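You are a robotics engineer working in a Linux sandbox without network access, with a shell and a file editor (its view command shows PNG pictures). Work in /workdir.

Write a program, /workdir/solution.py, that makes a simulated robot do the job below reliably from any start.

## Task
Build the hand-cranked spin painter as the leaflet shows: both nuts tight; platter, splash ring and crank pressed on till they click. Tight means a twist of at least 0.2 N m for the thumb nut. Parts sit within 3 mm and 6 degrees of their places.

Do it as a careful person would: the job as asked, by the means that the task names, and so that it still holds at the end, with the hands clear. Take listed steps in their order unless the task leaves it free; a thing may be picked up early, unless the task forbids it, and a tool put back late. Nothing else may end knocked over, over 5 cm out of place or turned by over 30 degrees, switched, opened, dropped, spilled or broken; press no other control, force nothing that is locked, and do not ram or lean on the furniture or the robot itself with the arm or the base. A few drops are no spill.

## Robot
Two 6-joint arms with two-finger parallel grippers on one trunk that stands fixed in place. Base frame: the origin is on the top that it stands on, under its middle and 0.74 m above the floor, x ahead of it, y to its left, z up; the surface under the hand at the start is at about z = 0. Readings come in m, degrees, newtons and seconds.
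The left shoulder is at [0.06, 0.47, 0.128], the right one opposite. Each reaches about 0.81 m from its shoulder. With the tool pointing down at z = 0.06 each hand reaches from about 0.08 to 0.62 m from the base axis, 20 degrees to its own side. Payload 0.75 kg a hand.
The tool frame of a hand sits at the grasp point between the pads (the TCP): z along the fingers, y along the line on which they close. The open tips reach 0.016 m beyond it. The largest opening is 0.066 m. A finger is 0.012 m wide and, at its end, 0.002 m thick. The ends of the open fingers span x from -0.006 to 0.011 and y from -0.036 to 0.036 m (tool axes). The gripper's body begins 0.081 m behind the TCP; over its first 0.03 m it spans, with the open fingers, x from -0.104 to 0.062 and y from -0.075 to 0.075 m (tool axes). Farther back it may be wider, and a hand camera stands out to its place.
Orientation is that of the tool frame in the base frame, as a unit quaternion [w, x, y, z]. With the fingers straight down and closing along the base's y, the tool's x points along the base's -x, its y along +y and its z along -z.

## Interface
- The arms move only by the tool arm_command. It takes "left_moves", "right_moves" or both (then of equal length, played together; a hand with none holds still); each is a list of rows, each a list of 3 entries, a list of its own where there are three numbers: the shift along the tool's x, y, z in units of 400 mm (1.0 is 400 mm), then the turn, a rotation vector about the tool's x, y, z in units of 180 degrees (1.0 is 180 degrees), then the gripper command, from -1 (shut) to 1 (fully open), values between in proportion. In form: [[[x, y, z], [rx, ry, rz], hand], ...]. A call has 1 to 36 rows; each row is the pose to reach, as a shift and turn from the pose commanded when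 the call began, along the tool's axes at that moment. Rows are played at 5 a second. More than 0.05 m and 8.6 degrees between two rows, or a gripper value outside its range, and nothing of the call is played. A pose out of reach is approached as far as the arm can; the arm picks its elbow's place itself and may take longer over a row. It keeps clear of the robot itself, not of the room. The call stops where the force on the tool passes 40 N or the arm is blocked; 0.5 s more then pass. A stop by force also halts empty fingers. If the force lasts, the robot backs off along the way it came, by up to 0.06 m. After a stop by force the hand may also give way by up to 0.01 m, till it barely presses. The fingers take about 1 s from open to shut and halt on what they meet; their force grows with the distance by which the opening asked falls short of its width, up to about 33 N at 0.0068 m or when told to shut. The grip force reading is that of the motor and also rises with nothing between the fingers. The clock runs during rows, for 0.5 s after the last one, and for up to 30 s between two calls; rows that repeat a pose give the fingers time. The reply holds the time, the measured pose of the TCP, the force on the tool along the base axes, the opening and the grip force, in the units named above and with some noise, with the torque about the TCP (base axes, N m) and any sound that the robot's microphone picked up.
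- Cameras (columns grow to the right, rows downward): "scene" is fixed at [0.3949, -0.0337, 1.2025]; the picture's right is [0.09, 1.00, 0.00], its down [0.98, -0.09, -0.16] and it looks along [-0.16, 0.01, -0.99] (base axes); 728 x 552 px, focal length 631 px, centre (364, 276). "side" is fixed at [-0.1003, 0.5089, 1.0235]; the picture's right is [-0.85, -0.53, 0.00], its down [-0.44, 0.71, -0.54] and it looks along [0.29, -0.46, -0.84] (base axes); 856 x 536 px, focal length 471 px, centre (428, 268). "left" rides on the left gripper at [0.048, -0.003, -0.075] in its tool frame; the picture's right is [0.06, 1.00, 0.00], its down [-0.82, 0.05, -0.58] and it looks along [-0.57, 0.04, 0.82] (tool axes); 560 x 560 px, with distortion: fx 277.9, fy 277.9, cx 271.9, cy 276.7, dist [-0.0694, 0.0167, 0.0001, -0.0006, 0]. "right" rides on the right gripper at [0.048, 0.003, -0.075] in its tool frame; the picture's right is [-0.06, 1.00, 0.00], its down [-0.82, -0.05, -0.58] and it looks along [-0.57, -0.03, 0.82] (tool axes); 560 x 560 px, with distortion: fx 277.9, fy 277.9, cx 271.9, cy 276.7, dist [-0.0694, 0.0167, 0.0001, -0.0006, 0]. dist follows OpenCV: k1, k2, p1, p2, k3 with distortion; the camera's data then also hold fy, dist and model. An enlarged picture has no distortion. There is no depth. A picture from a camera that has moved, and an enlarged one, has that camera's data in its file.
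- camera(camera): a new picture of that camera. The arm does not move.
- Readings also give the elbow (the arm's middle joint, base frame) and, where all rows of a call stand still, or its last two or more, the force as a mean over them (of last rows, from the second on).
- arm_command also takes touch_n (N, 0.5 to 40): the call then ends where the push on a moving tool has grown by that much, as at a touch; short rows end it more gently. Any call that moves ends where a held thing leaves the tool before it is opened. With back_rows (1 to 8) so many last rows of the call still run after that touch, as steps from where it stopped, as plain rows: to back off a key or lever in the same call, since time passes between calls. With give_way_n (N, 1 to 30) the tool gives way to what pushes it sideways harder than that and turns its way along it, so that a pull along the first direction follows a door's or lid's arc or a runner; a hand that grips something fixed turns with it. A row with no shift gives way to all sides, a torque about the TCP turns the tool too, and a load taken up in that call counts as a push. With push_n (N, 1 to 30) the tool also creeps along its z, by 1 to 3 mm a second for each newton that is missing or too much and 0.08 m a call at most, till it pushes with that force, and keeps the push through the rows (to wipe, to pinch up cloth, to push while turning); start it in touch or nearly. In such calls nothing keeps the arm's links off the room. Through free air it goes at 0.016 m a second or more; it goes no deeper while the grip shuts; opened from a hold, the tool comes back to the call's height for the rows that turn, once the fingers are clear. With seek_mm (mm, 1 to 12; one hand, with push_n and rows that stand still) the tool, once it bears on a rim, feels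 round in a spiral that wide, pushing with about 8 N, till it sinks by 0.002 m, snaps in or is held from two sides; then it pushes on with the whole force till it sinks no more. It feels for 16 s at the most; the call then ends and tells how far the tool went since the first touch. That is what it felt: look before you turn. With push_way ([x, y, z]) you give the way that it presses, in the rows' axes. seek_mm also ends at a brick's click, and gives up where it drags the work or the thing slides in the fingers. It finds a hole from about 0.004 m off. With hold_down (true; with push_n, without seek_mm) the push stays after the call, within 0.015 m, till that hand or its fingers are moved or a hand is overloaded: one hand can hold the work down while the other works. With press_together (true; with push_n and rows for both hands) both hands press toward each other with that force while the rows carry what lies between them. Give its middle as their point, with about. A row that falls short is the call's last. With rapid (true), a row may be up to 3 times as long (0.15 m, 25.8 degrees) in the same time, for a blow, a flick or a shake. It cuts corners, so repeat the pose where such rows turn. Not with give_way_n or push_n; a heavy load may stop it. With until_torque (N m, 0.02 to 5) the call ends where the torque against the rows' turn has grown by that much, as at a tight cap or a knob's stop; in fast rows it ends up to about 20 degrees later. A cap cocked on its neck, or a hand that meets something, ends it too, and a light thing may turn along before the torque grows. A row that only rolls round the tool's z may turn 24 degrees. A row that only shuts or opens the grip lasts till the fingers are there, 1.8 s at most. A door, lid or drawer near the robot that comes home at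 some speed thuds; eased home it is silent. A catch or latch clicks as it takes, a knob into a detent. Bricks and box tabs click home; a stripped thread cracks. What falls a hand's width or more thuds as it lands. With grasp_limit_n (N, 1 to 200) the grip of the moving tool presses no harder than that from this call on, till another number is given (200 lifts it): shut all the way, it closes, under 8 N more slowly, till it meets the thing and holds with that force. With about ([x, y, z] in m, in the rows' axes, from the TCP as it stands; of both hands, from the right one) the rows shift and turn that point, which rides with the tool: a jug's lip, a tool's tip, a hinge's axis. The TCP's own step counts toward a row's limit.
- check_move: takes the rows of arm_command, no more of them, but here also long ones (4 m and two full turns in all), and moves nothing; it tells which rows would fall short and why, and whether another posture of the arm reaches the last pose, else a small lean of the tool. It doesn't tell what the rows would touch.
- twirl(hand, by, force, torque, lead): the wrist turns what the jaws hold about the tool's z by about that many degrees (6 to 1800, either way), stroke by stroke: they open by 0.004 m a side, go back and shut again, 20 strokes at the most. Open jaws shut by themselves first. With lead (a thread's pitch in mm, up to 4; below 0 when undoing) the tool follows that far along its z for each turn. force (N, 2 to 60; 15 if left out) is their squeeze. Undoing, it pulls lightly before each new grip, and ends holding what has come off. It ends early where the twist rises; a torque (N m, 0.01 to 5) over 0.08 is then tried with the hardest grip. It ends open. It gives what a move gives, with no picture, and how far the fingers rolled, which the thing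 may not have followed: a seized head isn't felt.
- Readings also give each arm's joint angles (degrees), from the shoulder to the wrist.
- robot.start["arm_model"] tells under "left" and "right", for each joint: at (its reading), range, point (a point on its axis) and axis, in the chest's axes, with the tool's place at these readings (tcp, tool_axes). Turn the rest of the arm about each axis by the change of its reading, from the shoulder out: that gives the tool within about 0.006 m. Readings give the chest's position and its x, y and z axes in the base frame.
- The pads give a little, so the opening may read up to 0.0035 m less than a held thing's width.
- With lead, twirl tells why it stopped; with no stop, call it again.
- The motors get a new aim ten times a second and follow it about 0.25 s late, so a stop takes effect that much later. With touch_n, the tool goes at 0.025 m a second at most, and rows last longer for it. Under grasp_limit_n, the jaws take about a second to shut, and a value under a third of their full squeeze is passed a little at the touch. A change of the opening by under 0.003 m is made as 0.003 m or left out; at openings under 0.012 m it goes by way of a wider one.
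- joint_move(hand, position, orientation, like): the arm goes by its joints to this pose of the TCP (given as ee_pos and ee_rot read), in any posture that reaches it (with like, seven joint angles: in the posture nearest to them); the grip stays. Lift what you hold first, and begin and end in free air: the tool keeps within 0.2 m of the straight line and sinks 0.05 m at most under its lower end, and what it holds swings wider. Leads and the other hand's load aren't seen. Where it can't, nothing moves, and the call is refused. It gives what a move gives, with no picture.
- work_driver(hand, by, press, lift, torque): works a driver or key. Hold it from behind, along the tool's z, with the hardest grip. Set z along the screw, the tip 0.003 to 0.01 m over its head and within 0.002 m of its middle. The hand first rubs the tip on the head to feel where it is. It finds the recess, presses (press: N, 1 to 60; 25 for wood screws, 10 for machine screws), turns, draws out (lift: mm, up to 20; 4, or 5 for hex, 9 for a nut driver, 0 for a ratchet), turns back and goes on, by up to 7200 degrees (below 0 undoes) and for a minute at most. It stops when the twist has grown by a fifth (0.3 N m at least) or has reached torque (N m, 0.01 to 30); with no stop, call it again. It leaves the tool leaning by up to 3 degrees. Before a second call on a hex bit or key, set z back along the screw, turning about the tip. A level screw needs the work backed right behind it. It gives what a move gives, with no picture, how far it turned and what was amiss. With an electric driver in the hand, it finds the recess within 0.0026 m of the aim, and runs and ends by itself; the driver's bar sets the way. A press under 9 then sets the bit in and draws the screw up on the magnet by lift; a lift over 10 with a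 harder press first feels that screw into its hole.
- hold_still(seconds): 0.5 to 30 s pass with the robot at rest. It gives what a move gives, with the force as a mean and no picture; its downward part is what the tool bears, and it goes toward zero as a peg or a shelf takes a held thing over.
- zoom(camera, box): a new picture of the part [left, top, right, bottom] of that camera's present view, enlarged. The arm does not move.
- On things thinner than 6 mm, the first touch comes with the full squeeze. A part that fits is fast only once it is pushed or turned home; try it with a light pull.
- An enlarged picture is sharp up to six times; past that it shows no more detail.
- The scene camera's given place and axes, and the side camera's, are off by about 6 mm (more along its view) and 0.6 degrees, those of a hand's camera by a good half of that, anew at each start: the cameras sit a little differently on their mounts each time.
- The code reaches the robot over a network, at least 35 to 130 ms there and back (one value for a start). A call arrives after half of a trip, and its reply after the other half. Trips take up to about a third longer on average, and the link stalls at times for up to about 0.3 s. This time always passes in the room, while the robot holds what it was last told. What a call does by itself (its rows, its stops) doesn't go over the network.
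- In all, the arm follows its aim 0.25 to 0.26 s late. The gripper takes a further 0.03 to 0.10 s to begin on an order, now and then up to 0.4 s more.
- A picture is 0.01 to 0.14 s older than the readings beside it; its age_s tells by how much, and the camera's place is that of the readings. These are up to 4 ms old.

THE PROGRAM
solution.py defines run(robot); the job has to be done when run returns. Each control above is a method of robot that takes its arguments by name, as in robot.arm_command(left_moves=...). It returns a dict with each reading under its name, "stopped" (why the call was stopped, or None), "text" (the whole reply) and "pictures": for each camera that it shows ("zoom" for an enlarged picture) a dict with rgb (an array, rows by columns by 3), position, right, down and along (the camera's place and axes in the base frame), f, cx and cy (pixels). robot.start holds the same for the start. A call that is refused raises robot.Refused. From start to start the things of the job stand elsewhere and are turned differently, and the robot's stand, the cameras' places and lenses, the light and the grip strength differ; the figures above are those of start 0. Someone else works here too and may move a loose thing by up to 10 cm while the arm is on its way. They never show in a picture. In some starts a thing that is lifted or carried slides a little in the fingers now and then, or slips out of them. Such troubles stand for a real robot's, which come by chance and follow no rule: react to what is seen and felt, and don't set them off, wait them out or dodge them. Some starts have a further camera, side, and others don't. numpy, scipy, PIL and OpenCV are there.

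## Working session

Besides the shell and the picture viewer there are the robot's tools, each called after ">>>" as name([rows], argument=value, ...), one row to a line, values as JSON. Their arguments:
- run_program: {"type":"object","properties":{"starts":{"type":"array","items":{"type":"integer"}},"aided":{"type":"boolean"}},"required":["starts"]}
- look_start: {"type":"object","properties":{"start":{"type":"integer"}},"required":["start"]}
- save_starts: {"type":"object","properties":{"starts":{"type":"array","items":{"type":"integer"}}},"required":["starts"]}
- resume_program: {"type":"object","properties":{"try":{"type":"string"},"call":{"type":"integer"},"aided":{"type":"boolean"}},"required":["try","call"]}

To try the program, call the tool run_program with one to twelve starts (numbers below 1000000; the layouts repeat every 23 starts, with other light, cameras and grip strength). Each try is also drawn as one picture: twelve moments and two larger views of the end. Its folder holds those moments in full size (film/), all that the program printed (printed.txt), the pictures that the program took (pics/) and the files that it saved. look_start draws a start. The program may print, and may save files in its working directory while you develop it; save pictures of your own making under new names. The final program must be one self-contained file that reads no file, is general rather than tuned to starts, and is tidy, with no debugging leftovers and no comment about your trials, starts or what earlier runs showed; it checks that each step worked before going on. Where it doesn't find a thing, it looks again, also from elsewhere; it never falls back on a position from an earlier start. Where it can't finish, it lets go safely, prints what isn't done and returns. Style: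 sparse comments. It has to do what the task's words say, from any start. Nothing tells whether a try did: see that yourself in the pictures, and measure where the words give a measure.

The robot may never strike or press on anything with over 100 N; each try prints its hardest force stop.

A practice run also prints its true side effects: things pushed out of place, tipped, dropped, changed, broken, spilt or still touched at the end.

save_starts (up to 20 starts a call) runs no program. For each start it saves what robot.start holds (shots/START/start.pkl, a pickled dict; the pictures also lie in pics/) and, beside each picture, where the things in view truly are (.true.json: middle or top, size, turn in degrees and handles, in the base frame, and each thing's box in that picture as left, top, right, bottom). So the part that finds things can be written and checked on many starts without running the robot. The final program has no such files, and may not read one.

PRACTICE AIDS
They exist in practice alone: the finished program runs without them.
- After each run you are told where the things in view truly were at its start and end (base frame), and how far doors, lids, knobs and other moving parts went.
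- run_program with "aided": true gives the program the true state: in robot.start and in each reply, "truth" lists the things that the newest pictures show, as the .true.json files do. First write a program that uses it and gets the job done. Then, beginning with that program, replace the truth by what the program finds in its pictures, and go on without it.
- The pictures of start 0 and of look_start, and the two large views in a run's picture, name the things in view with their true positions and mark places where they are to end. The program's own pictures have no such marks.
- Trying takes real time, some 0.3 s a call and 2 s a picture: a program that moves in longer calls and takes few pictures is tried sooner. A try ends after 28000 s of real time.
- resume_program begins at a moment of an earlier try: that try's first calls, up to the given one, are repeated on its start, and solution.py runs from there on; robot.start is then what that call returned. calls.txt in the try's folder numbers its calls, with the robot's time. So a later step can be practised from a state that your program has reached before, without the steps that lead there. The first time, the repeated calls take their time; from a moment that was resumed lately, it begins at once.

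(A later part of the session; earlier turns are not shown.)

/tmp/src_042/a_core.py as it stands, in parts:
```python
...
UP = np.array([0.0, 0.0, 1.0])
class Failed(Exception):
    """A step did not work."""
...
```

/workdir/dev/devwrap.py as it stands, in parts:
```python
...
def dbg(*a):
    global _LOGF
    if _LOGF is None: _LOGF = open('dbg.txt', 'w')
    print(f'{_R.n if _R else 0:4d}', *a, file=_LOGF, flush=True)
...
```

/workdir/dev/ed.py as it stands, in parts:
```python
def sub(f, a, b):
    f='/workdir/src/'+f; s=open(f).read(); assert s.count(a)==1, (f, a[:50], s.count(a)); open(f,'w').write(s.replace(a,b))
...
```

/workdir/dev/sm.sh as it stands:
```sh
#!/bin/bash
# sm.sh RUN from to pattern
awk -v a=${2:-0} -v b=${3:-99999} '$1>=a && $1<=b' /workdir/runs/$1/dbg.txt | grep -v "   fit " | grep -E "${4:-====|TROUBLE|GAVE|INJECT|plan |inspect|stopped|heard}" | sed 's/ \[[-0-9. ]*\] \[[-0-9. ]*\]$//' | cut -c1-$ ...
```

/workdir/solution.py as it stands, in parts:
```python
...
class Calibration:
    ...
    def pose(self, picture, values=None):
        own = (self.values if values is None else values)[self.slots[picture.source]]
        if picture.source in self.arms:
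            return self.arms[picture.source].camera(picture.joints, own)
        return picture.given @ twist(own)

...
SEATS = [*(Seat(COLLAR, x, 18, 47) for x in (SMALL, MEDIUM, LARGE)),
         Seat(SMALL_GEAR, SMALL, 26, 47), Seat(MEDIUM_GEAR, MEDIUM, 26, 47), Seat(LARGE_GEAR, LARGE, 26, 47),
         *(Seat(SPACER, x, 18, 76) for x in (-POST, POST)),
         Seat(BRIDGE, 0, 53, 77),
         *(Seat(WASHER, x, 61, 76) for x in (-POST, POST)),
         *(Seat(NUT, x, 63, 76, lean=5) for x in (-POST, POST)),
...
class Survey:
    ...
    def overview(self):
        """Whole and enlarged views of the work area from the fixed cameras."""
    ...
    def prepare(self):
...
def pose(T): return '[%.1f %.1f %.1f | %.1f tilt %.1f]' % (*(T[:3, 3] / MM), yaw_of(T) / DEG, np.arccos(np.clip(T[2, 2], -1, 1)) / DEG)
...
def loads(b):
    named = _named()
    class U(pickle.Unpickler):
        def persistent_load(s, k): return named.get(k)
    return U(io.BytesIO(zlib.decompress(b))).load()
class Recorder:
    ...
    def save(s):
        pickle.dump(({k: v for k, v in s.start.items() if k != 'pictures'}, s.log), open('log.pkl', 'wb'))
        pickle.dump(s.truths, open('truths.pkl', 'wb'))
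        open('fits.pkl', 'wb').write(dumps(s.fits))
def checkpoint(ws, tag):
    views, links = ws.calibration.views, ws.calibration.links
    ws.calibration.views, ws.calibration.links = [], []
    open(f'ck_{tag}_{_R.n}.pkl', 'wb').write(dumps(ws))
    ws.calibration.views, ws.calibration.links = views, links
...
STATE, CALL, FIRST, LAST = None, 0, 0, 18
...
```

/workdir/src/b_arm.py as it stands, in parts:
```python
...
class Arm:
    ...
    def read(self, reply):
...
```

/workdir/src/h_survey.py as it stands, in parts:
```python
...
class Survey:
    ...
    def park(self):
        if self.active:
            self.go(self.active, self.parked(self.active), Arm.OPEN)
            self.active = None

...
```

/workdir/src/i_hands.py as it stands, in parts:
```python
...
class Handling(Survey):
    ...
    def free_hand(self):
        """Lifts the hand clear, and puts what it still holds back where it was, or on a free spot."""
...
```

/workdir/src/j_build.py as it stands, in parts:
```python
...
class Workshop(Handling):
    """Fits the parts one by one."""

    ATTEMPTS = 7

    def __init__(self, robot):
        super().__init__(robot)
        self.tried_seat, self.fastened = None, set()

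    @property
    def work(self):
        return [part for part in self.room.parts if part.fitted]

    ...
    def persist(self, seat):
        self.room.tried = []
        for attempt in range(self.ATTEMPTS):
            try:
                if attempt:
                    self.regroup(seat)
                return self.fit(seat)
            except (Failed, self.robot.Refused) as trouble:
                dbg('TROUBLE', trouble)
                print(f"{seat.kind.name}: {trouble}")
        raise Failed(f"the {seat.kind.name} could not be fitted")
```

```bash
cd /workdir; cat src/g_room.py src/e_kinds.py; cat dev/devwrap.py dev/inject.py
```

```text
# ---------------------------------------------------------------- room and routes

class Part:
    def __init__(self, kind, T, score=1.0):
        self.kind, self.T, self.score, self.fitted = kind, T, score, False

    @property
    def solids(self):
        return placed(self.kind.solids, self.T)

    @property
    def footprint(self):
        return footprint(apply(self.T, self.kind.hull))

    @property
    def support(self):
        """The kind of thing that must be under the part for it to lie at its height; None for the table."""
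        floor = min(self.T[2, 3], apply(self.T, self.kind.hull)[:, 2].min())
        return BASE if floor > 16 * MM else STACKS.get(self.kind) if floor > 3 * MM else None


def footprint(points):
    return cv2.convexHull((points[:, :2] / MM).astype(np.float32))


def overlap(a, b):
    return cv2.intersectConvexConvex(a, b)[0] / min(cv2.contourArea(a), cv2.contourArea(b))


def stacked(a, b):
    return any(under.kind in (part.support, STACKS.get(part.kind)) for part, under in ((a, b), (b, a)))


class Room:
    """What stands on the table, and ways for an arm to get past it."""

    SHEET = np.mgrid[0:1, -0.21:0.211:0.015, 0:0.31:0.015].reshape(3, -1).T
    TENT = np.r_[apply(turn(1, 30 * DEG), SHEET), apply(shift(0.305) @ turn(1, -30 * DEG), SHEET)]
    CRUISE = 0.085

    def __init__(self, arms):
        self.parts, self.leaflet, self.spread = [], None, [0.0]
        self.tried = []
        feet = [shift(*arm.shoulder[:2]) for arm in arms]
        self.feet = [[Round(50, 0, 70)], *([Round(118, 0, 15).moved(T)] for T in feet)]
        pole = Round(28, 0, 450).moved(shift(z=0.08) @ turn(1, -20 * DEG))
        self.body = hull([*sum(self.feet, []), pole, *(Round(70, 15, 110).moved(T) for T in feet)])
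        self.dice = np.random.default_rng(0)

    def solids(self, *skip):
        return [solid for part in self.parts if part not in skip for solid in part.solids]

    def taken(self):
        """Footprints of the robot and the leaflet."""
        return [footprint(hull(foot)) for foot in self.feet] + [footprint(apply(self.leaflet, self.TENT))]

    def rise(self, part, T):
        """How far over a pose a part has to be to be clear of what stands in or under it."""
        points = hull(self.solids(part))
        inside = box(*np.array([part.kind.hull.min(0) - UP, part.kind.hull.max(0) + UP]) / MM).moved(T).distance(points) < 0
        return HOVER + max(0.0, points[inside, 2].max(initial=0) - T[2, 3]) * upright(T)

    def obstacles(self, *skip):
        """Points, each with the distance to keep from it."""
        groups = [(self.body, 5 * MM)] + [(apply(part.T, part.kind.hull), 0) for part in self.parts if part not in skip]
        if self.leaflet is not None:
            groups.append((apply(self.leaflet, self.TENT), 14 * MM))
        return np.concatenate([np.c_[points, np.full(len(points), pad)] for points, pad in groups])

    def clearance(self, arm, q, width, obstacles, load=()):
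        """The least room, up to 3 cm, round arm, hand and load; the table is not counted."""
        shoulder, elbow, _, tool = arm.stand() @ np.array(arm.chain(q + arm.bias(q)))
        hand = placed([*HAND, *fingers(width), *load], tool)
        near = obstacles[norm(obstacles[:, :3] - tool[:3, 3]) < 0.26]
        high = obstacles[obstacles[:, 2] > 0.15]
        gaps = [(solid.distance(near[:, :3]) - near[:, 3]).min(initial=0.03) for solid in hand]
        gaps.append((FOREARM.moved(elbow).distance(high[:, :3]) - high[:, 3]).min(initial=0.03))
        gaps.append(arm.shoulder_room(q))
        # Walls may stand close beyond the shoulder, the outermost part and the leaflet.
        side, corners = np.sign(arm.shoulder[1]), hull(hand[:len(HAND)])
        outermost = max(side * arm.shoulder[1] - 0.02, *(side * y for y in self.spread))
        walls = [outermost + 0.11 - (side * corners[:, 1]).max(),
                 max(0.112, outermost + 0.13 - side * arm.shoulder[1])
                 - (side * (apply(shoulder, UPPER_ARM.hull) - arm.shoulder)[:, 1]).max()]
        if self.leaflet is not None:
            walls.append(self.leaflet[0, 3] + 0.25 - corners[:, 0].max())
        return min(*gaps, max(min(walls), 4 * min(walls)), corners[:, 2].min() - 0.01)

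    @staticmethod
    def via(arm, q, height, radius):
        """Joints for the tool raised to a height and, as asked or as needed, drawn in towards the shoulder."""
        T = arm.tool(q)
        T[2, 3] = max(T[2, 3], height)
        out = (T[:3, 3] - arm.shoulder) * (1, 1, 0)
        pulls = (norm(out) - radius if radius else 0) + np.arange(0, 0.3, 0.01)
        options = arm.joints(np.array([shift(*-pull * unit(out)) for pull in pulls]) @ T)
        return options[np.isfinite(options[:, 0]).argmax()]

    def route(self, arm, goal, width, load=()):
        """Waypoints from where the arm is to some joints: up, across at cruising height and down, or round about."""
        obstacles, ends = self.obstacles(), np.array([arm.q, goal])
        tools, hand = arm.tool(ends), hull([*fingers(width), *load])
        at_ends = np.array([self.clearance(arm, q, width, obstacles, load) for q in ends])
        lows = np.array([apply(T, hand)[:, 2].min() for T in tools])

        def spare(q):
            T = arm.tool(q)
            away = T[:3, 3] - tools[:, :3, 3]
            over = apply(T, hand)[:, 2].min() - min(self.CRUISE, *(lows + 2 * (norm(away[:, :2]) - 0.025).clip(0)))
            wanted = min(18 * MM, *(at_ends - 2 * MM + 0.15 * norm(away)))
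            return over + 8 * MM if over < -8 * MM else self.clearance(arm, q, width, obstacles, load) - wanted

        heights = self.CRUISE + (tools[:, 2, 3] - lows).max() + np.array([0, 0.035, 0.07, 0.11, 0.16])
        usual = [self.via(arm, q, *way) for q in ends for way in itertools.product(heights, (None, 0.45, 0.33))]
        for count, allowance in ((0, 0), (60, 0), (200, -4 * MM)):
            others = ends + self.dice.normal(size=(count, 2, 6)) * (9, 10, 13, 0, 12, 30) * DEG
            stops = [q for q in [*usual, *others.reshape(-1, 6)] if arm.allows(q) and spare(q) >= allowance]
            way = shortest_way(arm, np.array([*ends, *stops]), lambda q: spare(q) >= allowance)
            if way is not None:
                return way
        raise Failed("there is no clear way for the arm")


def shortest_way(arm, stops, free):
    """The shortest chain of stops from the first to the second along which all joints are free, or None."""
    tips = arm.tool(stops)[:, :3, 3]
    lengths = norm(tips - tips[:, None]) + 0.08 * abs(stops - stops[:, None]).max(-1) + 0.02
    clear = functools.cache(lambda a, b: all(map(free, arm.rows([stops[b]], stops[a], 0.02))))
    for _ in range(300):
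        before, chain = dijkstra(lengths, indices=0, return_predecessors=True)[1], [1]
        if before[1] < 0:
            return None
        while chain[0]:
            chain.insert(0, before[chain[0]])
        legs = [sorted(leg) for leg in zip(chain, chain[1:])]
        a, b = next((leg for leg in legs if not clear(*leg)), (0, 0))
        if a == b:
            return list(stops[chain[1:]])
        lengths[a, b] = lengths[b, a] = 0
    return None


Stance = collections.namedtuple("Stance", "cost tool hover")
Plan = collections.namedtuple("Plan", "cost part goal seat arm grip pick place")
HOVER = 0.022
SURE = 0.75
LEAN = 62 * DEG


def spun(T, period):
    """All poses in which a part looks as it does at T."""
    return T @ turn(2, np.arange(0, 2 * np.pi - 1e-3, period or 15 * DEG))


def stances(arm, tools, rise, lean=LEAN):
    """The usable ones of these tool poses, cheapest first, with the joints that hover over each."""
    tools = tools[(-tools[:, 2, 2] > np.cos(lean)) & (abs(tools[:, 2, 1]) < 0.3)]
    if not len(tools):
        return []
    q, hover = arm.joints(tools), arm.joints(shift(z=rise) @ tools)
    leans = np.arccos(np.clip(-tools[:, 2, 2], -1, 1))
    costs = (leans / (15 * DEG)) ** 2 + ((50 - hover[:, 2] / DEG).clip(0) / 14) ** 2 + (q[:, 5] / (130 * DEG)) ** 4
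    usable = np.isfinite(costs) & (hover[:, 2] > 22 * DEG)
    return sorted((Stance(*s) for s in zip(costs[usable], tools[usable], hover[usable])), key=lambda s: s.cost)


def best_stance(room, arm, options, width, obstacles, bound):
    best = Stance(bound, None, None)
    for stance in options:
        if stance.cost >= best.cost:
            break
        gap = min(room.clearance(arm, q, width, obstacles) for q in (arm.joints(stance.tool), stance.hover))
        tried = sum(norm(difference(stance.tool, T) * (20, 20, 20, 1, 1, 0.5)) < 0.15 for T in room.tried)
        cost = stance.cost + (max(0.0, 10 * MM - gap) / (5 * MM)) ** 2 + 2 * tried ** 2
        digs = stance.tool[2, 2] > -0.99 and hull(placed(fingers(width)[::2], stance.tool))[:, 2].min() < -2.5 * MM
        if gap > 1.5 * MM and cost < best.cost and not digs:
            best = stance._replace(cost=cost)
    return best if best.tool is not None else None


def pick_rise(kind, T, G):
    """How far over its grip the hand waits and looks."""
    return HOVER + max(0.0, apply(T, kind.hull)[:, 2].max() - (T @ G @ PINCH)[2, 3])


def plan_carry(room, arms, part, start, goals, seat=None, bound=40.0):
    """The cheapest arm, grip and stances for carrying a part to one of some poses, on a seat or not; or None."""
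    kind, obstacles, choices, best = part.kind, room.obstacles(part), [], None
    rise, lean = (room.rise(part, goals[0]), seat.lean) if seat else (HOVER, LEAN)
    for arm, grip in itertools.product(arms, GRIPS[kind][:1] if seat else GRIPS[kind]):
        for G in grip.tools:
            places = stances(arm, goals @ G, rise, lean)
            picks = places and stances(arm, spun(start, kind.period) @ G, pick_rise(kind, start, G))
            if picks:
                choices.append((picks[0].cost + places[0].cost, arm, grip, G, picks, places))
    for least, arm, grip, G, picks, places in sorted(choices, key=lambda choice: choice[0]):
        if least >= bound:
            break
        pick = best_stance(room, arm, picks, grip.opening, obstacles, bound - places[0].cost)
        place = pick and best_stance(room, arm, places, grip.opening, obstacles, bound - pick.cost)
        if place:
            bound = pick.cost + place.cost
            best = Plan(bound, part, place.tool @ inv(G), seat, arm, grip, pick, place)
    return best


def free_spots(room, arms, part):
    """Some places on the table with room for a part, in easy reach of one arm or of both."""
    spots = np.mgrid[0.08:room.leaflet[0, 3]:0.015, -0.33:0.331:0.015].reshape(2, -1).T
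    outlines = room.taken() + [other.footprint for other in room.parts if other is not part]
    gaps = np.array([min(-cv2.pointPolygonTest(outline, tuple(spot / MM), True) for outline in outlines)
                     for spot in spots]) * MM - part.kind.radius
    spots, crowded = spots[gaps > 0.015], ((0.05 - gaps[gaps > 0.015]).clip(0) / 0.02) ** 2
    reach = np.array([((norm(spots - arm.shoulder[:2]) - 0.38) / 0.1) ** 2 for arm in arms])
    chosen = []
    for costs in (*reach, reach.sum(0)):
        few = []
        for spot in spots[np.argsort(costs + crowded)]:
            if len(few) < 3 and all(norm(spot - other) > 0.06 for other in few):
                few.append(spot)
        chosen += few
    return chosen


def plan_relay(room, arms, part, goals, seat, bound):
    """A first carry to a free spot, from which a second one gets the part to its seat; or None."""
    best = None
    for spot in free_spots(room, arms, part):
        first = plan_carry(room, arms, part, part.T, spun(shift(*spot), 0), None, bound)
        second = first and plan_carry(room, arms, part, first.goal, goals, seat, bound - first.cost)
        if second:
            best = first._replace(cost=first.cost + second.cost)
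            bound = best.cost - 0.5
    return best


def plan_turn(room, arms, part, goals, seat, bound):
    """A carry that leaves a lying part on its side, but so that a hand can then set it upright; or None."""
    best, rest = None, inv(flat(*part.T[:2, 3], 0.0, yaw_of(part.T))) @ part.T
    for spot in free_spots(room, arms, part):
        for T in spun(shift(*spot), 45 * DEG) @ rest:
            first = plan_carry(room, arms, part, part.T, spun(T, part.kind.period), None, bound)
            second = first and (plan_carry(room, arms, part, T, spun(shift(*spot), 0), None, bound - first.cost)
                                or plan_carry(room, arms, part, T, goals, seat, bound - first.cost))
            if second:
                best = first._replace(cost=first.cost + second.cost)
                bound = best.cost - 0.5
    return best


# ---------------------------------------------------------------- the kit

SMALL, MEDIUM, LARGE, POST = -58.8, -13.5, 66.8, 145.0
ON_RIM, ON_BOARD = (90, 0, 0), (0, 0, 18)


def lying(height, slope=0.0, side=1):
    return shift(z=height * MM) @ turn(1, slope * DEG) @ turn(0, side * np.pi / 2)


class Kind:
    """A sort of part: z up from its underside, x along it. It looks alike every `period` degrees.

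    `rests` are the poses in which it is laid out, `falls` those (tilt, spin, floor) in which it may end when dropped.
    """

    def __init__(self, name, paints, solids, period=0, rests=(), coloured=None, falls=()):
        self.name, self.paints, self.solids, self.period = name, paints.split(), solids, period * DEG
        self.coloured = solids[:coloured]
        points = hull(self.coloured)
        self.coloured_hull = points[ConvexHull(points).vertices]
        self.rests = list(rests) or [np.eye(4)]
        self.hull = hull(solids)
        self.height, self.radius = self.hull[:, 2].max(), norm(self.hull[:, :2]).max()
        self.falls = []
        for tilt, spin, floor in falls:
            T = turn(1, tilt * DEG) @ turn(2, spin * DEG)
            self.falls.append(shift(z=floor * MM - bool(tilt) * apply(T, self.hull)[:, 2].min()) @ T)


def gear(count, *steps):
    heights = [10] + [top for _, top in steps]
    return [Round(1.25 * count + 2.3, 0, 10, count=count)] + [
        Round(radius, low, top, bevel=1) for (radius, top), low in zip(steps, heights)]


BASE = Kind("base", "brown", [Block((-165, -62.3, 0), (165, 62.3, 16.5))]
            + [Round(3, 18, 47, bevel=1, x=x) for x in (SMALL, MEDIUM, LARGE)]
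            + [Round(4, 18, 76, bevel=1, x=x) for x in (-POST, POST)], 360, coloured=1)
COLLAR = Kind("axle collar", "white", [Round(10, 0, 8, bore=3.35)], falls=[ON_RIM, ON_BOARD])
SMALL_GEAR = Kind("small gear", "blue", gear(12, (9.95, 26), (5.9, 50), (4, 60)), 30, falls=[(105, 0, 0), ON_BOARD])
MEDIUM_GEAR = Kind("medium gear", "red", gear(24, (10, 26)), 15)
LARGE_GEAR = Kind("large gear", "yellow", gear(40, (12, 26), (7, 40), (4, 52)), 9)
SPACER = Kind("long spacer", "black", [Round(11, 0, 35, bore=4.45)], falls=[ON_RIM, ON_BOARD, (90, 0, 18)])
BRIDGE = Kind("bridge plate", "white", [Block((-163, -24, 0), (163, 24, 8), [(-POST, 4.7), (POST, 4.7), (LARGE, 7.7)]),
                                        Round(12, 8, 17, bore=6.6, x=SMALL)], 360, [shift(z=12 * MM), np.eye(4)], 1)
WASHER = Kind("washer", "white", [Round(12, 0, 2, bore=4.35)], 0, [shift(z=13 * MM)],
              falls=[(0, 0, 0), (25, 0, 5), (35, 0, 0), ON_BOARD])
NUT = Kind("thumb nut", "brass", [Round(13.1, 2.8, 13.3).showing(
    (polygon(13, 12, 15), 4.3), (polygon(13, 12, 15), 13.3), (circle(4.3), 13.3)), Round(8, 0, 2.8)],
           30, coloured=1, falls=[ON_RIM, ON_BOARD])
TUB = Kind("splash tub", "pink", [Round(62, 0, 56, bore=58.85), Round(58.85, 0, 4, bore=15), Round(15.7, 4, 11, bore=12.55)])
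PLATTER = Kind("platter", "black sheen", [
    Round(39.4, 12, 14.8).showing((polygon(39.4, 20), 14.5), (polygon(38.4, 20), 15.8)),
    Block((-16.4, -16.4, 15.8), (16.4, 16.4, 25)).showing(
        (polygon(16.4, 4, 45), 15.8), (polygon(16.4, 4, 45), 25), (polygon(15.3, 4, 45), 26.7))], 90,
    falls=[(21, spin, 0) for spin in (0, 22, 45, 68)])
CANVAS = Kind("small blank canvas", "cream", [Block((-24.9, -24.9, 0), (24.9, 24.9, 17.4))], 90)
RING = Kind("splash ring", "white", [
    Round(66.1, 0, 9.2, bore=46.2).showing((circle(66.1), 9.2), (circle(46.2), 6.2)),
    Round(49.4, 9.2, 22.4, bore=46.2).showing((circle(49.4), 22.4), (circle(46.2), 22.4))])
CRANK = Kind("crank", "green", [Round(12, 0, 14, bore=4.15), Block((10, -6.3, 0), (45.8, 6.3, 7)),
                                Round(8, 7, 33.4, bevel=1.8, x=38)], 360,
             [lying(12, 6), lying(12, 6, -1), np.eye(4)], 2)
WASHER_REST = Kind("washer rest", "brown", [Block((-45, -16, 0), (45, 16, 5))]
                   + [Block((x - 5, -16, 5), (x + 5, 16, 13)) for x in (-26, 26)], 180)
BRIDGE_REST = Kind("bridge rest", "brown", [Block((-94, -8, 0), (94, 8, 4))]
                   + [Block((x - 6, -22, 0), (x + 6, 22, 12)) for x in (-100, 100)], 180)
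LEAFLET = placed([Block((0, -210, 0), (0.5, 210, 305))], turn(1, 30 * DEG))


class Grip:
    """Where the fingertips pinch a part (mm), and the part's width there. With a roll they come from its side."""

    def __init__(self, width, z, x=0.0, y=0.0, yaws=(0, 180), force=200, rolls=(0,), pitch=60, faces=None):
        self.width, self.force, self.opening = width * MM, force, min((width + 12) * MM, Arm.OPEN)
        self.height, self.faces = z * MM, faces
        self.tools = [shift(x * MM, y * MM, z * MM) @ turn(0, roll * DEG)
                      @ tool_pose(5 * MM * abs(np.sin(lean)) * UP, yaw * DEG, lean) @ inv(PINCH)
                      for roll in rolls for yaw in yaws for lean in np.arange(-pitch, pitch + 1, 10) * DEG]

    def fits(self, width):
        return max(self.width - 4.5 * MM, 0.8 * MM) < width < self.width + 3 * MM


def sideways(width, z, x=0.0, up=1):
    """A grip across a round part that lies on its side."""
    return Grip(width, z, x=x, y=-4 * up, yaws=[90, -90], rolls=[-90 * up], pitch=20)


GRIPS = {
    COLLAR: [Grip(20, 2.8, yaws=[0]), sideways(20, 4)],
    SMALL_GEAR: [Grip(19.9, 15, yaws=[0, 15]), sideways(19.9, 20)],
    MEDIUM_GEAR: [Grip(20, 14, yaws=[0])],
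    LARGE_GEAR: [Grip(24, 14, yaws=[0])],
    SPACER: [Grip(22, 20, yaws=[0]), sideways(22, 17.5)],
    BRIDGE: [Grip(48, 1.5)],
    WASHER: [Grip(24, -2.5, yaws=[0])],
    NUT: [Grip(26, 2.5, x=-3.5, yaws=[0]), sideways(26, 8)],
    TUB: [Grip(31.4, 5.5, yaws=[0])],
    PLATTER: [Grip(33.4, 17.5, yaws=[0])],
    CANVAS: [Grip(49.8, 5, yaws=[0], force=12)],
    RING: [Grip(3.2, 11, y=47.8)],
    CRANK: [Grip(24, 5), Grip(16, 22, x=38, yaws=[90, -90]), sideways(16, 22, 38), sideways(16, 22, 38, -1),
            *(Grip(14, 7, y=-5 * up, rolls=np.array([-90, -75, -105]) * up, pitch=40, faces=UP) for up in (1, -1))],
}


class Seat:
    """A part's place on the base (mm): where it ends, at what height it meets its host, how far the hand may lean."""

    def __init__(self, kind, x, z, mouth, host=BASE, lean=62, yaw=0, period=None):
        self.kind, self.host, self.depth, self.lean = kind, host, (mouth - z) * MM, lean * DEG
        self.at, self.period = flat(x * MM, 0, z * MM, yaw * DEG), period * DEG if period else kind.period


SEATS = [*(Seat(COLLAR, x, 18, 47) for x in (SMALL, MEDIUM, LARGE)),
         Seat(SMALL_GEAR, SMALL, 26, 47), Seat(MEDIUM_GEAR, MEDIUM, 26, 47), Seat(LARGE_GEAR, LARGE, 26, 47),
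         *(Seat(SPACER, x, 18, 76) for x in (-POST, POST)),
         Seat(BRIDGE, 0, 53, 77),
         *(Seat(WASHER, x, 61, 76) for x in (-POST, POST)),
         *(Seat(NUT, x, 63, 76, lean=5) for x in (-POST, POST)),
         Seat(TUB, SMALL, 61, 70, BRIDGE), Seat(PLATTER, SMALL, 75.7, 86, SMALL_GEAR, lean=15),
         Seat(CANVAS, SMALL, 91, 102.5, PLATTER), Seat(RING, SMALL, 111, 117, TUB, lean=15, yaw=90, period=180),
         Seat(CRANK, LARGE, 66, 78, LARGE_GEAR, lean=15)]
KIT = collections.Counter([BASE, *(seat.kind for seat in SEATS)])
STACKS = {WASHER: WASHER_REST, BRIDGE: BRIDGE_REST}
MESHES = {MEDIUM_GEAR: SMALL_GEAR, LARGE_GEAR: MEDIUM_GEAR}

import pickle, time, sys, os, io, base64, zlib, traceback
np.set_printoptions(precision=2, suppress=True, linewidth=220)
_LOGF = None
_R = None
def dbg(*a):
    global _LOGF
    if _LOGF is None: _LOGF = open('dbg.txt', 'w')
    print(f'{_R.n if _R else 0:4d}', *a, file=_LOGF, flush=True)
def pose(T): return '[%.1f %.1f %.1f | %.1f tilt %.1f]' % (*(T[:3, 3] / MM), yaw_of(T) / DEG, np.arccos(np.clip(T[2, 2], -1, 1)) / DEG)
def six(d): return '(%.2f %.2f %.2f | %.2f %.2f %.2f)' % (*(d[:3] / MM), *(d[3:] / DEG))
def _named():
    out = {'K:' + k: v for k, v in globals().items() if isinstance(v, Kind)}
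    out.update({'S:%d' % i: s for i, s in enumerate(SEATS)})
    out.update({'G:%s:%d' % (k.name, i): g for k, gs in GRIPS.items() for i, g in enumerate(gs)})
    out.update({'C:' + k: v for k, v in globals().items() if isinstance(v, type) and v.__module__ == Kind.__module__})
    out['robot'] = _R
    return out
def dumps(obj):
    ids = {id(v): k for k, v in _named().items() if v is not None}
    class P(pickle.Pickler):
        def persistent_id(s, o):
            if isinstance(o, np.ndarray) and o.ndim == 3 and o.shape[0] > 200 and o.shape[1] > 200: return 'none'
            return ids.get(id(o))
    f = io.BytesIO(); P(f).dump(obj); return zlib.compress(f.getvalue())
def loads(b):
    named = _named()
    class U(pickle.Unpickler):
        def persistent_load(s, k): return named.get(k)
    return U(io.BytesIO(zlib.decompress(b))).load()
class Recorder:
    def __init__(s, robot):
        global _R
        _R = s
        s._r, s.start, s.Refused, s.log, s.n, s.npic = robot, robot.start, robot.Refused, [], 0, 0
        s.t = 0; s.fits = []; s.truths = []
    def __getattr__(s, name):
        def call(**kw):
            s.n += 1
            r = getattr(s._r, name)(**kw)
            s.t = r.get('time', s.t)
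            if name in ('camera', 'zoom'):
                s.npic += 1
                if 'truth' in r: s.truths.append((s.n, s.npic, r['truth']))
            s.log.append((name, kw, {k: v for k, v in r.items() if k not in ('pictures', 'truth')}))
            ex = [x for x in r['text'].split('\n') if not x.startswith(('left_', 'right_', 'chest', 'time', 'left joints', 'right joints', 'taken', 'hardest', 'stops so')) and 'of its own' not in x]
            if ex and name not in ('camera', 'zoom', 'check_move'): dbg(f'   [{name}]', ' | '.join(ex)[:400])
            return r
        return call
    def save(s):
        pickle.dump(({k: v for k, v in s.start.items() if k != 'pictures'}, s.log), open('log.pkl', 'wb'))
        pickle.dump(s.truths, open('truths.pkl', 'wb'))
        open('fits.pkl', 'wb').write(dumps(s.fits))
def checkpoint(ws, tag):
    views, links = ws.calibration.views, ws.calibration.links
    ws.calibration.views, ws.calibration.links = [], []
    open(f'ck_{tag}_{_R.n}.pkl', 'wb').write(dumps(ws))
    ws.calibration.views, ws.calibration.links = views, links
_pic_init = Picture.__init__
def _pi(self, *a):
    _pic_init(self, *a); self.no = _R.npic if _R else 0; self.call = _R.n if _R else 0
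Picture.__init__ = _pi
_match = match
def match(solids, T, picture, spread, pivot=None, others=()):
    out = _match(solids, T, picture, spread, pivot, others)
    f = sys._getframe(1); names = []
    while f: names.append(f.f_code.co_name); f = f.f_back
    if _R and 'sightings' not in names:
        bare = copy.copy(picture); bare.rgb = None; bare.__dict__.pop('tones', None)
        if 'find_work' in names: return out
        _R.fits.append(dict(by=names[:3], solids=solids, T=T, picture=bare, spread=spread, pivot=pivot, others=others, out=out))
        dbg('      fit', len(_R.fits) - 1, names[0] if names[0] != 'judge' else names[1], 'pic', picture.no, six(difference(out[0], T)), '%.2f' % out[1])
    return out

_DROPS = {COLLAR: [(40, 30, 0)], SMALL_GEAR: [(35, 15, 0)], SPACER: [(35, 55, 0), (25, 0, 0)], WASHER: [(25, 0, 0), (25, 0, 35)], PLATTER: [(25, 10, 0)],
          NUT: [(30, 25, 0)], BRIDGE: [(25, 0, 0)], MEDIUM_GEAR: [(30, 15, 0)], CRANK: [(30, 0, 0)], RING: [(25, 0, 0)], CANVAS: [(30, 15, 0)]}
_lift = Handling.lift
_seen = set()
def _droplift(self, height):
    if sys._getframe(1).f_code.co_name == 'take' and _DROPS.get(self.held.kind) and _SEAT[0] not in _seen and self.held.T[2, 3] < 0.015:
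        _seen.add(_SEAT[0]); h, tilt, side = _DROPS[self.held.kind].pop(0); arm = self.active
        _lift(self, h * MM); at = arm.tool() @ PINCH
        for sign in (1, -1):
            T = at @ shift(y=sign * side * MM) @ turn(1, sign * tilt * DEG) @ inv(PINCH); q = arm.joints(T)
            if reachable(q) and self.room.clearance(arm, q, arm.width, self.room.obstacles()) > 0.004:
                back = arm.q.copy(); arm.travel([q]); break
        else: back = None
        dbg('INJECT drop', self.held.kind.name, back is not None)
        arm.play([arm.aim] * 3, 1.0); _lift(self, 50 * MM)
        if back is not None: arm.travel([arm.joints(shift(z=0.05) @ arm.tool(back))])
        arm.play([arm.aim] * 3, -1.0)
        return
    _lift(self, height)
Handling.lift = _droplift
_SEAT = [None]
_persist = Workshop.persist
def _pp(self, seat): _SEAT[0] = seat; return _persist(self, seat)
Workshop.persist = _pp
```

```bash
cd /workdir/dev; cat > /tmp/p.py <<'EOF'
from ed import *
sub('j_build','''            except (Failed, self.robot.Refused) as trouble:
                dbg('TROUBLE', trouble)
                print(f"{seat.kind.name}: {trouble}")
        raise Failed(f"the {seat.kind.name} could not be fitted")
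''','''            except self.troubles as trouble:
                dbg('TROUBLE', trouble, '' if isinstance(trouble, Failed) else traceback.format_exc())
                print(f"{seat.kind.name}: {trouble}")
        raise Failed(f"the {seat.kind.name} could not be fitted")

    def withdraw(self):
        """Puts down what the hand still holds and takes the arm clear of the work."""
        for _ in range(3):
            with contextlib.suppress(*self.troubles):
                if self.held or self.active and self.active.adrift:
                    self.free_hand()
                return self.park()
        print("The hand could not be taken clear.")
''')
sub('j_build','''        self.tried_seat, self.fastened = None, set()
''','''        self.tried_seat, self.fastened = None, set()
        self.troubles = Failed, robot.Refused, ValueError, cv2.error
''')
sub('j_build','ATTEMPTS = 7','ATTEMPTS = 8')
sub('b_arm','0.144','0.146')
EOF
cat ed.py; PYTHONPATH=. python /tmp/p.py; cat devwrap.py | grep -n "persistent_id" -A3; sed -n 1,40p ../src/a_core.py
```

```text
def sub(f, a, b):
    f='/workdir/src/'+f; s=open(f).read(); assert s.count(a)==1, (f, a[:50], s.count(a)); open(f,'w').write(s.replace(a,b))
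def between(f, a, b, new):
    f='/workdir/src/'+f; s=open(f).read(); i=s.index(a); j=s.index(b,i) if b else len(s); open(f,'w').write(s[:i]+new+s[j:])
22:        def persistent_id(s, o):
23-            if isinstance(o, np.ndarray) and o.ndim == 3 and o.shape[0] > 200 and o.shape[1] > 200: return 'none'
24-            return ids.get(id(o))
25-    f = io.BytesIO(); P(f).dump(obj); return zlib.compress(f.getvalue())
"""Builds the spin painter in the order of its leaflet.

The arms and cameras are first calibrated on the table's texture. Each part is
then found by fitting its shape to pictures, measured again in the hand, fitted,
and checked before the next one is fetched. Units: metres and radians.
"""
import collections
import contextlib
import copy
import functools
import itertools

import cv2
import numpy as np
from numpy.linalg import inv
from scipy.sparse.csgraph import dijkstra
from scipy.spatial import ConvexHull
from scipy.spatial.transform import Rotation

MM = 1e-3
DEG = np.pi / 180
UP = np.array([0.0, 0.0, 1.0])


class Failed(Exception):
    """A step did not work."""


# ---------------------------------------------------------------- geometry

def shift(x=0.0, y=0.0, z=0.0):
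    T = np.eye(4)
    T[:3, 3] = x, y, z
    return T


def turn(axis, angle):
    """Rotation about axis 0, 1 or 2; a stack of them for an array of angles."""
    T = np.zeros(np.shape(angle) + (4, 4))
    i, j = (axis + 1) % 3, (axis + 2) % 3Traceback (most recent call last):
  File "/tmp/p.py", line 2, in <module>
    sub('j_build','''            except (Failed, self.robot.Refused) as trouble:
    ~~~^^^^^^^^^^^^^^^^^^^^^^^^^^^^^^^^^^^^^^^^^^^^^^^^^^^^^^^^^^^^^^^^^^^^^^^^^
                    dbg('TROUBLE', trouble)
                    ^^^^^^^^^^^^^^^^^^^^^^^
    ...<14 lines>...
            print("The hand could not be taken clear.")
            ^^^^^^^^^^^^^^^^^^^^^^^^^^^^^^^^^^^^^^^^^^^
    ''')
    ^^^^
  File "/workdir/dev/ed.py", line 2, in sub
    f='/workdir/src/'+f; s=open(f).read(); assert s.count(a)==1, (f, a[:50], s.count(a)); open(f,'w').write(s.replace(a,b))
                           ~~~~^^^
FileNotFoundError: [Errno 2] No such file or directory: '/workdir/src/j_build'
```

```bash
cd /workdir/dev; cat > /tmp/p.py <<'EOF'
from ed import *
sub('j_build.py','''            except (Failed, self.robot.Refused) as trouble:
                dbg('TROUBLE', trouble)
                print(f"{seat.kind.name}: {trouble}")
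        raise Failed(f"the {seat.kind.name} could not be fitted")
''','''            except (*TROUBLES, self.robot.Refused) as trouble:
                dbg('TROUBLE', trouble, '' if isinstance(trouble, Failed) else traceback.format_exc())
                print(f"{seat.kind.name}: {trouble}")
        raise Failed(f"the {seat.kind.name} could not be fitted")

    def withdraw(self):
        """Puts down what the hand still holds and takes the arm clear of the work."""
        for _ in range(3):
            with contextlib.suppress(*TROUBLES, self.robot.Refused):
                self.free_hand()
                return self.park()
        print("The hand could not be taken clear.")
''')
sub('j_build.py','ATTEMPTS = 7','ATTEMPTS = 8')
sub('b_arm.py','0.144','0.146')
sub('a_core.py','''    """A step did not work."""
''','''    """A step did not work."""


TROUBLES = Failed, ValueError, cv2.error
''')
EOF
PYTHONPATH=. python /tmp/p.py
cat > final.py <<'EOF'


def run(robot):
    workshop, todo = Workshop(robot), list(SEATS)
    try:
        workshop.prepare()
        while todo:
            workshop.persist(todo[0])
            todo.pop(0)
    except (*TROUBLES, robot.Refused) as trouble:
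        print(f"Stopped, as {trouble}. Not fitted: {', '.join(seat.kind.name for seat in todo)}.")
    workshop.withdraw()
EOF
cat > mkfinal.py <<'EOF'
import glob, re, ast
s=''.join(open(f).read() for f in sorted(glob.glob('/workdir/src/*.py')))+open('/workdir/dev/final.py').read()
s=''.join(l for l in s.splitlines(True) if not l.lstrip().startswith('dbg('))
assert 'dbg' not in s
ast.parse(s); open('/workdir/solution.py','w').write(s); print(len(s.splitlines()), max(map(len,s.splitlines())))
EOF
cat > main.py <<'EOF'

def run(robot):
    robot = Recorder(robot); t = time.time(); k = -1
    try:
        if STATE:
            ws = loads(base64.b64decode(STATE)); robot.n = CALL
        else:
            ws = Workshop(robot); ws.prepare()
            for p in ws.room.parts: dbg(p.kind.name, pose(p.T), round(p.score, 2))
        for k in range(FIRST, LAST):
            checkpoint(ws, k); dbg('==== seat', k, SEATS[k].kind.name, 'real', round(time.time() - t), 'clock', robot.t)
            try: ws.persist(SEATS[k])
            except Failed:
                print('GAVE UP', k); dbg('GAVE UP'); ws.free_hand()
                if k < 9: raise
        checkpoint(ws, LAST); ws.withdraw(); ws.overview(); print('done', robot.t, round(time.time() - t))
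    except Exception:
        dbg(traceback.format_exc()); print(k, traceback.format_exc()[-80:]); checkpoint(ws, 'x')
    finally:
        robot.save()
EOF
python mkfinal.py; python mk.py; python names.py; time python fuzz.py 042_start2 0 3 0.02 2>&1 | tail -15
```

```text
2052 128
undefined set()
attrs set()
unused {'persistent_id', 'persistent_load', 'run'}
seat 11 157 16
TROUBLE the thumb nut is not seen on its post  ['fit', 'screw', 'regrip']
thumb nut: the thumb nut is not seen on its post
seat 12 156 21
seat 13 36 21
TROUBLE the hand met something on its way down  ['fit', 'bring', 'take', 'take', 'approach']
platter: the hand met something on its way down
seat 14 66 24
TROUBLE the hand met something on its way down  ['fit', 'bring', 'enter', 'approach']
small blank canvas: the hand met something on its way down
seat 15 53 27
seat 16 46 28
TROUBLE the crank is not on its seat  ['fit']
crank: the crank is not on its seat
seat 17 152 42
real	0m42.688s
user	0m41.796s
sys	0m0.273s
```

>>> run_program(starts=[9,10])

```text
start 9: the program ran to its end; ended at 1382 s after 1268 calls; force stops 0; side effects: none; picture: runs/045_start9/film.png
truly, at the start (base frame, m): spinner base middle [0.298, -0.055, 0.038], turned -93.0 degrees; axle collar middle [0.096, -0.285, 0.004], turned -24.0 degrees; axle collar middle [0.432, -0.29, 0.004], turned -60.0 degrees; axle collar middle [0.296, -0.544, 0.004], turned 125.0 degrees; large gear middle [0.471, -0.404, 0.026], turned -92.0 degrees; medium gear middle [0.061, -0.12, 0.013], turned 102.0 degrees; small gear middle [0.373, -0.443, 0.03], turned -154.0 degrees; bridge plate middle [0.414, -0.068, 0.02], turned -90.0 degrees; long spacer middle [0.366, -0.322, 0.018], turned 143.0 degrees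; washer middle [0.474, -0.16, 0.014], turned -89.0 degrees; long spacer middle [0.426, -0.545, 0.018], turned -67.0 degrees; washer middle [0.475, -0.212, 0.014], turned -89.0 degrees; splash tub middle [0.355, 0.199, 0.028], turned -3.0 degrees; small blank canvas middle [0.322, 0.342, 0.009], turned -144.0 degrees; thumb nut middle [0.182, 0.029, 0.007], turned 49.0 degrees; thumb nut middle [0.47, -0.002, 0.007], turned -1.0 degrees
truly, at the end (base frame, m): spinner base middle [0.299, -0.06, 0.038], turned -93.0 degrees; large gear middle [0.296, -0.127, 0.052], turned -57.0 degrees; medium gear middle [0.3, -0.047, 0.039], turned 110.0 degrees; bridge plate middle [0.299, -0.06, 0.061], turned -93.0 degrees; long spacer middle [0.308, 0.084, 0.035], turned -177.0 degrees; washer middle [0.308, 0.084, 0.062], turned -57.0 degrees; long spacer middle [0.291, -0.205, 0.035], turned 6.0 degrees; washer middle [0.291, -0.205, 0.062], turned -16.0 degrees; splash tub middle [0.303, -0.001, 0.089], turned 22.0 degrees; small blank canvas middle [0.303, -0.001, 0.1], turned 176.0 degrees; thumb nut middle [0.308, 0.084, 0.069], turned 94.0 degrees; thumb nut middle [0.291, -0.205, 0.069], turned -175.0 degrees; platter middle [0.303, -0.001, 0.089], turned -4.0 degrees; splash ring middle [0.303, -0.001, 0.122], turned 5.0 degrees; crank middle [0.295, -0.144, 0.083], turned -93.0 degrees; measuring cup middle [0.355, 0.508, 0.024], turned -90.0 degrees
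thumb nut: the thumb nut is not seen on its post
crank: the crank is not seen in the fingers
done 1380.0 2535

start 10: the program ran to its end; ended at 1488 s after 1329 calls; force stops 0; side effects: none; picture: runs/045_start10/film.png
truly, at the start (base frame, m): spinner base middle [0.189, 0.01, 0.038], turned -92.0 degrees; axle collar middle [0.358, 0.042, 0.004], turned 95.0 degrees; axle collar middle [-0.01, -0.311, 0.004], turned -70.0 degrees; axle collar middle [0.202, -0.273, 0.004], turned -163.0 degrees; large gear middle [0.248, -0.419, 0.026], turned -8.0 degrees; medium gear middle [0.429, -0.328, 0.013], turned 41.0 degrees; small gear middle [0.38, -0.153, 0.03], turned 25.0 degrees; bridge plate middle [0.304, -0.007, 0.02], turned -91.0 degrees; long spacer middle [0.17, -0.22, 0.018], turned -68.0 degrees; washer middle [0.386, -0.042, 0.014], turned -88.0 degrees; long spacer middle [-0.061, -0.24, 0.018], turned 116.0 degrees; washer middle [0.388, -0.094, 0.014], turned -88.0 degrees; splash tub middle [0.187, 0.265, 0.028], turned -87.0 degrees; small blank canvas middle [0.275, 0.446, 0.009], turned -105.0 degrees; thumb nut middle [0.015, 0.074, 0.007], turned -95.0 degrees; thumb nut middle [0.383, 0.158, 0.007], turned -109.0 degrees
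truly, at the end (base frame, m): spinner base middle [0.186, -0.004, 0.038], turned -94.0 degrees; large gear middle [0.182, -0.071, 0.052], turned 59.0 degrees; medium gear middle [0.187, 0.009, 0.039], turned 65.0 degrees; bridge plate middle [0.186, -0.004, 0.061], turned -94.0 degrees; long spacer middle [0.196, 0.141, 0.035], turned -101.0 degrees; washer middle [0.196, 0.141, 0.062], turned -129.0 degrees; washer middle [0.176, -0.149, 0.062], turned -131.0 degrees; splash tub middle [0.19, 0.056, 0.089], turned -46.0 degrees; small blank canvas middle [0.19, 0.055, 0.1], turned 176.0 degrees; thumb nut middle [0.177, -0.149, 0.069], turned -59.0 degrees; thumb nut middle [0.196, 0.141, 0.069], turned -126.0 degrees; platter middle [0.19, 0.055, 0.089], turned -4.0 degrees; splash ring middle [0.19, 0.056, 0.122], turned 11.0 degrees; crank middle [0.181, -0.088, 0.083], turned -94.0 degrees; measuring cup middle [0.255, 0.608, 0.024], turned -90.0 degrees; flower strainer middle [0.34, 0.64, 0.027], turned -90.0 degrees
long spacer: the long spacer was not where it had been seen
thumb nut: the arm fell short of a pose
thumb nut: the thumb nut is not seen on its post
thumb nut: the thumb nut is not seen on its post
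done 1486.7 2795
```

View /workdir/runs/045_start10/film.png

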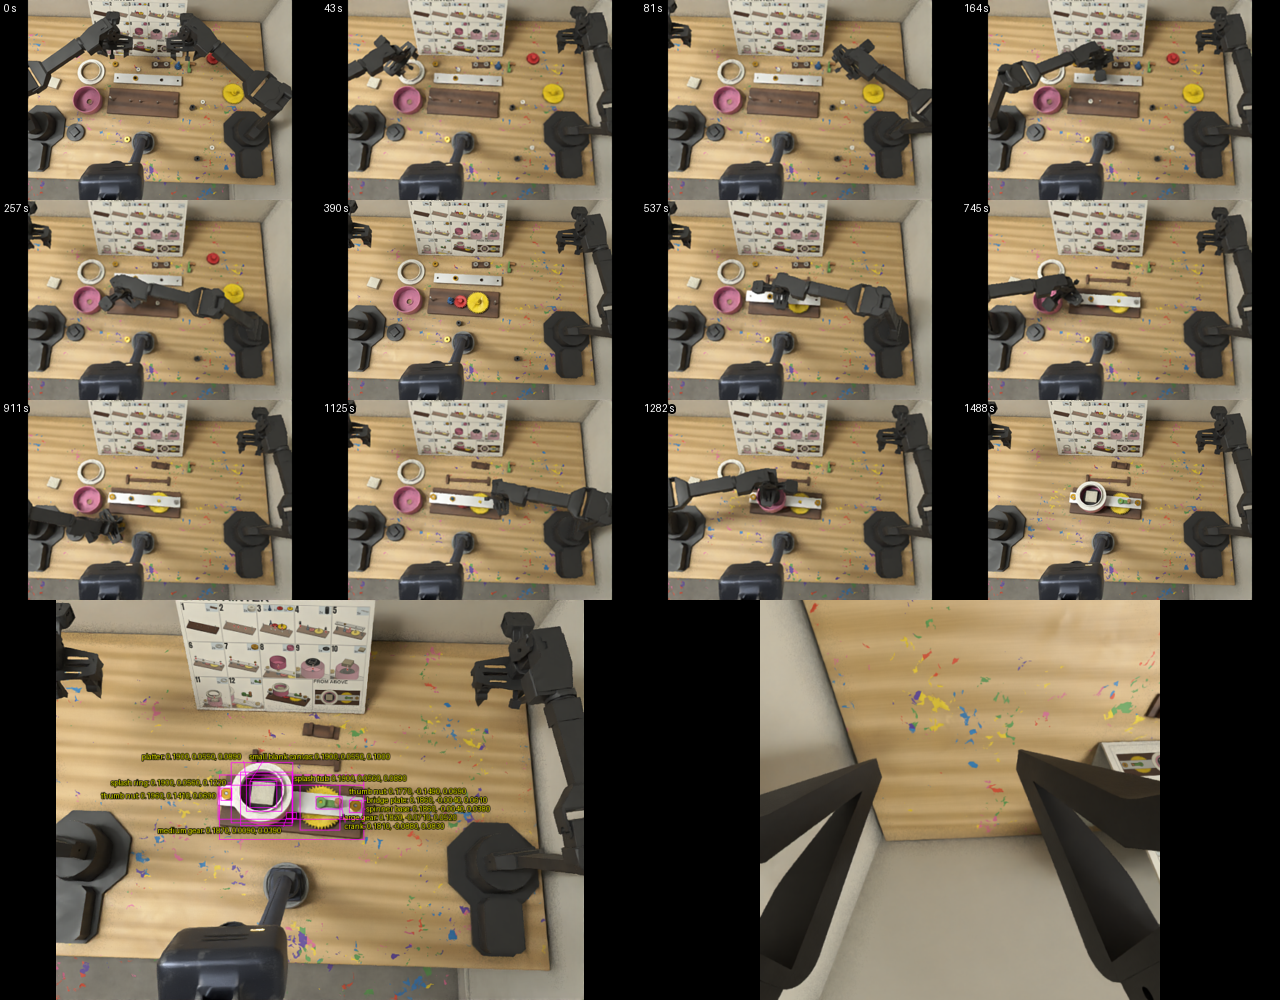

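```bash
cd /workdir/dev; for s in 9 10; do echo == $s; ./sm.sh 045_start$s 0 9999 "====|TROUBLE|GAVE|stopped|heard|tighten|plan .*relay" 130; done
```

```text
== 9
 121 ==== seat 0 axle collar real 229 clock 132.4
 165 ==== seat 1 axle collar real 281 clock 179.5
 203 ==== seat 2 axle collar real 321 clock 212.8
 242 ==== seat 3 small gear real 361 clock 246.1
 281 ==== seat 4 medium gear real 411 clock 283.2
 333 ==== seat 5 large gear real 475 clock 325.8
 381 ==== seat 6 long spacer real 527 clock 367.1
 426 ==== seat 7 long spacer real 599 clock 409.1
 470 ==== seat 8 bridge plate real 675 clock 454.9
 513 ==== seat 9 washer real 784 clock 501.3
 561 ==== seat 10 washer real 849 clock 543.5
 591 ==== seat 11 thumb nut real 894 clock 571.4
 661 TROUBLE the thumb nut is not seen on its post 
 713    [arm_command] stopped in row 17 (left hand): the torque grew by the amount asked; the commanded pose is now the measured o
 724 tighten [ 0.   -0.04  0.03  0.19  0.45  0.53] 0.0241
 728 ==== seat 12 thumb nut real 1351 clock 775.2
 728 plan thumb nut [471.7 0.0 0.0 | 9.1 tilt 0.0] relay [95.0 75.0 0.0 | -90.0 tilt 0.0] left 5.2 1.8 1.8
 882    [arm_command] stopped in row 11 (right hand): the torque grew by the amount asked; the commanded pose is now the measured 
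 901 tighten [0.   0.35 0.24 0.26 0.18 0.1  0.14 0.4  0.49] 0.0244
 905 ==== seat 13 splash tub real 1882 clock 1018.8
 960 ==== seat 14 platter real 1968 clock 1071.7
1014    [arm_command] heard: snap
1019 ==== seat 15 small blank canvas real 2081 clock 1124.3
1051 ==== seat 16 splash ring real 2136 clock 1153.3
1115    [arm_command] heard: snap
1120 ==== seat 17 crank real 2258 clock 1219.4
1120 plan crank [211.5 -352.2 12.0 | -86.6 tilt 90.0] relay [410.0 -315.0 12.0 | -0.0 tilt 90.0] right 21.4 0.6 0.7
1142 plan crank [409.6 -314.7 12.0 | -0.0 tilt 90.0] relay [410.0 -315.0 -0.0 | -90.0 tilt 0.0] right 20.3 13.1 7.1
1177 TROUBLE the crank is not seen in the fingers 
1246    [arm_command] heard: snap
== 10
  69 ==== seat 0 axle collar real 132 clock 86.5
 112 ==== seat 1 axle collar real 186 clock 149.4
 165 ==== seat 2 axle collar real 245 clock 198.4
 203 ==== seat 3 small gear real 293 clock 237.8
 244 ==== seat 4 medium gear real 340 clock 273.4
 288 ==== seat 5 large gear real 392 clock 313.1
 326 ==== seat 6 long spacer real 442 clock 345.9
 326 plan long spacer [170.8 -218.1 0.0 | 0.0 tilt 0.0] relay [80.0 105.0 0.0 | 90.0 tilt 0.0] right 0.9 0.4 0.4
 354 TROUBLE the long spacer was not where it had been seen 
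 423 ==== seat 7 long spacer real 604 clock 452.4
 469 ==== seat 8 bridge plate real 657 clock 495.0
 540 ==== seat 9 washer real 847 clock 570.7
 611 ==== seat 10 washer real 1005 clock 641.6
 649 ==== seat 11 thumb nut real 1087 clock 682.9
 735    [arm_command] stopped in row 11 (left hand): the torque grew by the amount asked; the commanded pose is now the measured o
 762 tighten [0.   0.3  0.31 0.41 0.39] 0.0256
 766 ==== seat 12 thumb nut real 1472 clock 840.7
 766 plan thumb nut [16.4 77.3 0.0 | 5.5 tilt 0.0] relay [80.0 105.0 -0.0 | 150.0 tilt 0.0] left 7.7 3.4 2.0
 776 TROUBLE the arm fell short of a pose 
 796 plan thumb nut [16.3 77.1 0.0 | -1.0 tilt 0.0] relay [80.0 105.0 -0.0 | 120.0 tilt 0.0] left 10.4 5.3 2.7
 918 TROUBLE the thumb nut is not seen on its post 
 977    [arm_command] stopped in row 10 (right hand): the torque grew by the amount asked; the commanded pose is now the measured 
 981 TROUBLE the thumb nut is not seen on its post 
1012    [arm_command] stopped in row 2 (right hand): the torque grew by the amount asked; the commanded pose is now the measured o
1025 tighten [0.   0.05 0.17 0.18 0.24 0.26 0.36 0.45] 0.024
1029 ==== seat 13 splash tub real 2219 clock 1192.0
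1068 ==== seat 14 platter real 2280 clock 1231.5
1068 plan platter [41.7 315.4 0.0 | 53.8 tilt 0.0] relay [200.0 240.0 0.0 | -15.0 tilt 0.0] left 3.6 1.8 1.8
1125    [arm_command] heard: snap
1130 ==== seat 15 small blank canvas real 2408 clock 1299.1
1175 ==== seat 16 splash ring real 2508 clock 1345.7
1238    [arm_command] heard: snap
1243 ==== seat 17 crank real 2636 clock 1409.0
1243 plan crank [361.8 -198.0 12.0 | -7.0 tilt 90.0] relay [350.0 -225.0 -0.0 | -105.0 tilt 0.0] right 20.2 13.0 7.1
1307    [arm_command] heard: snap
```

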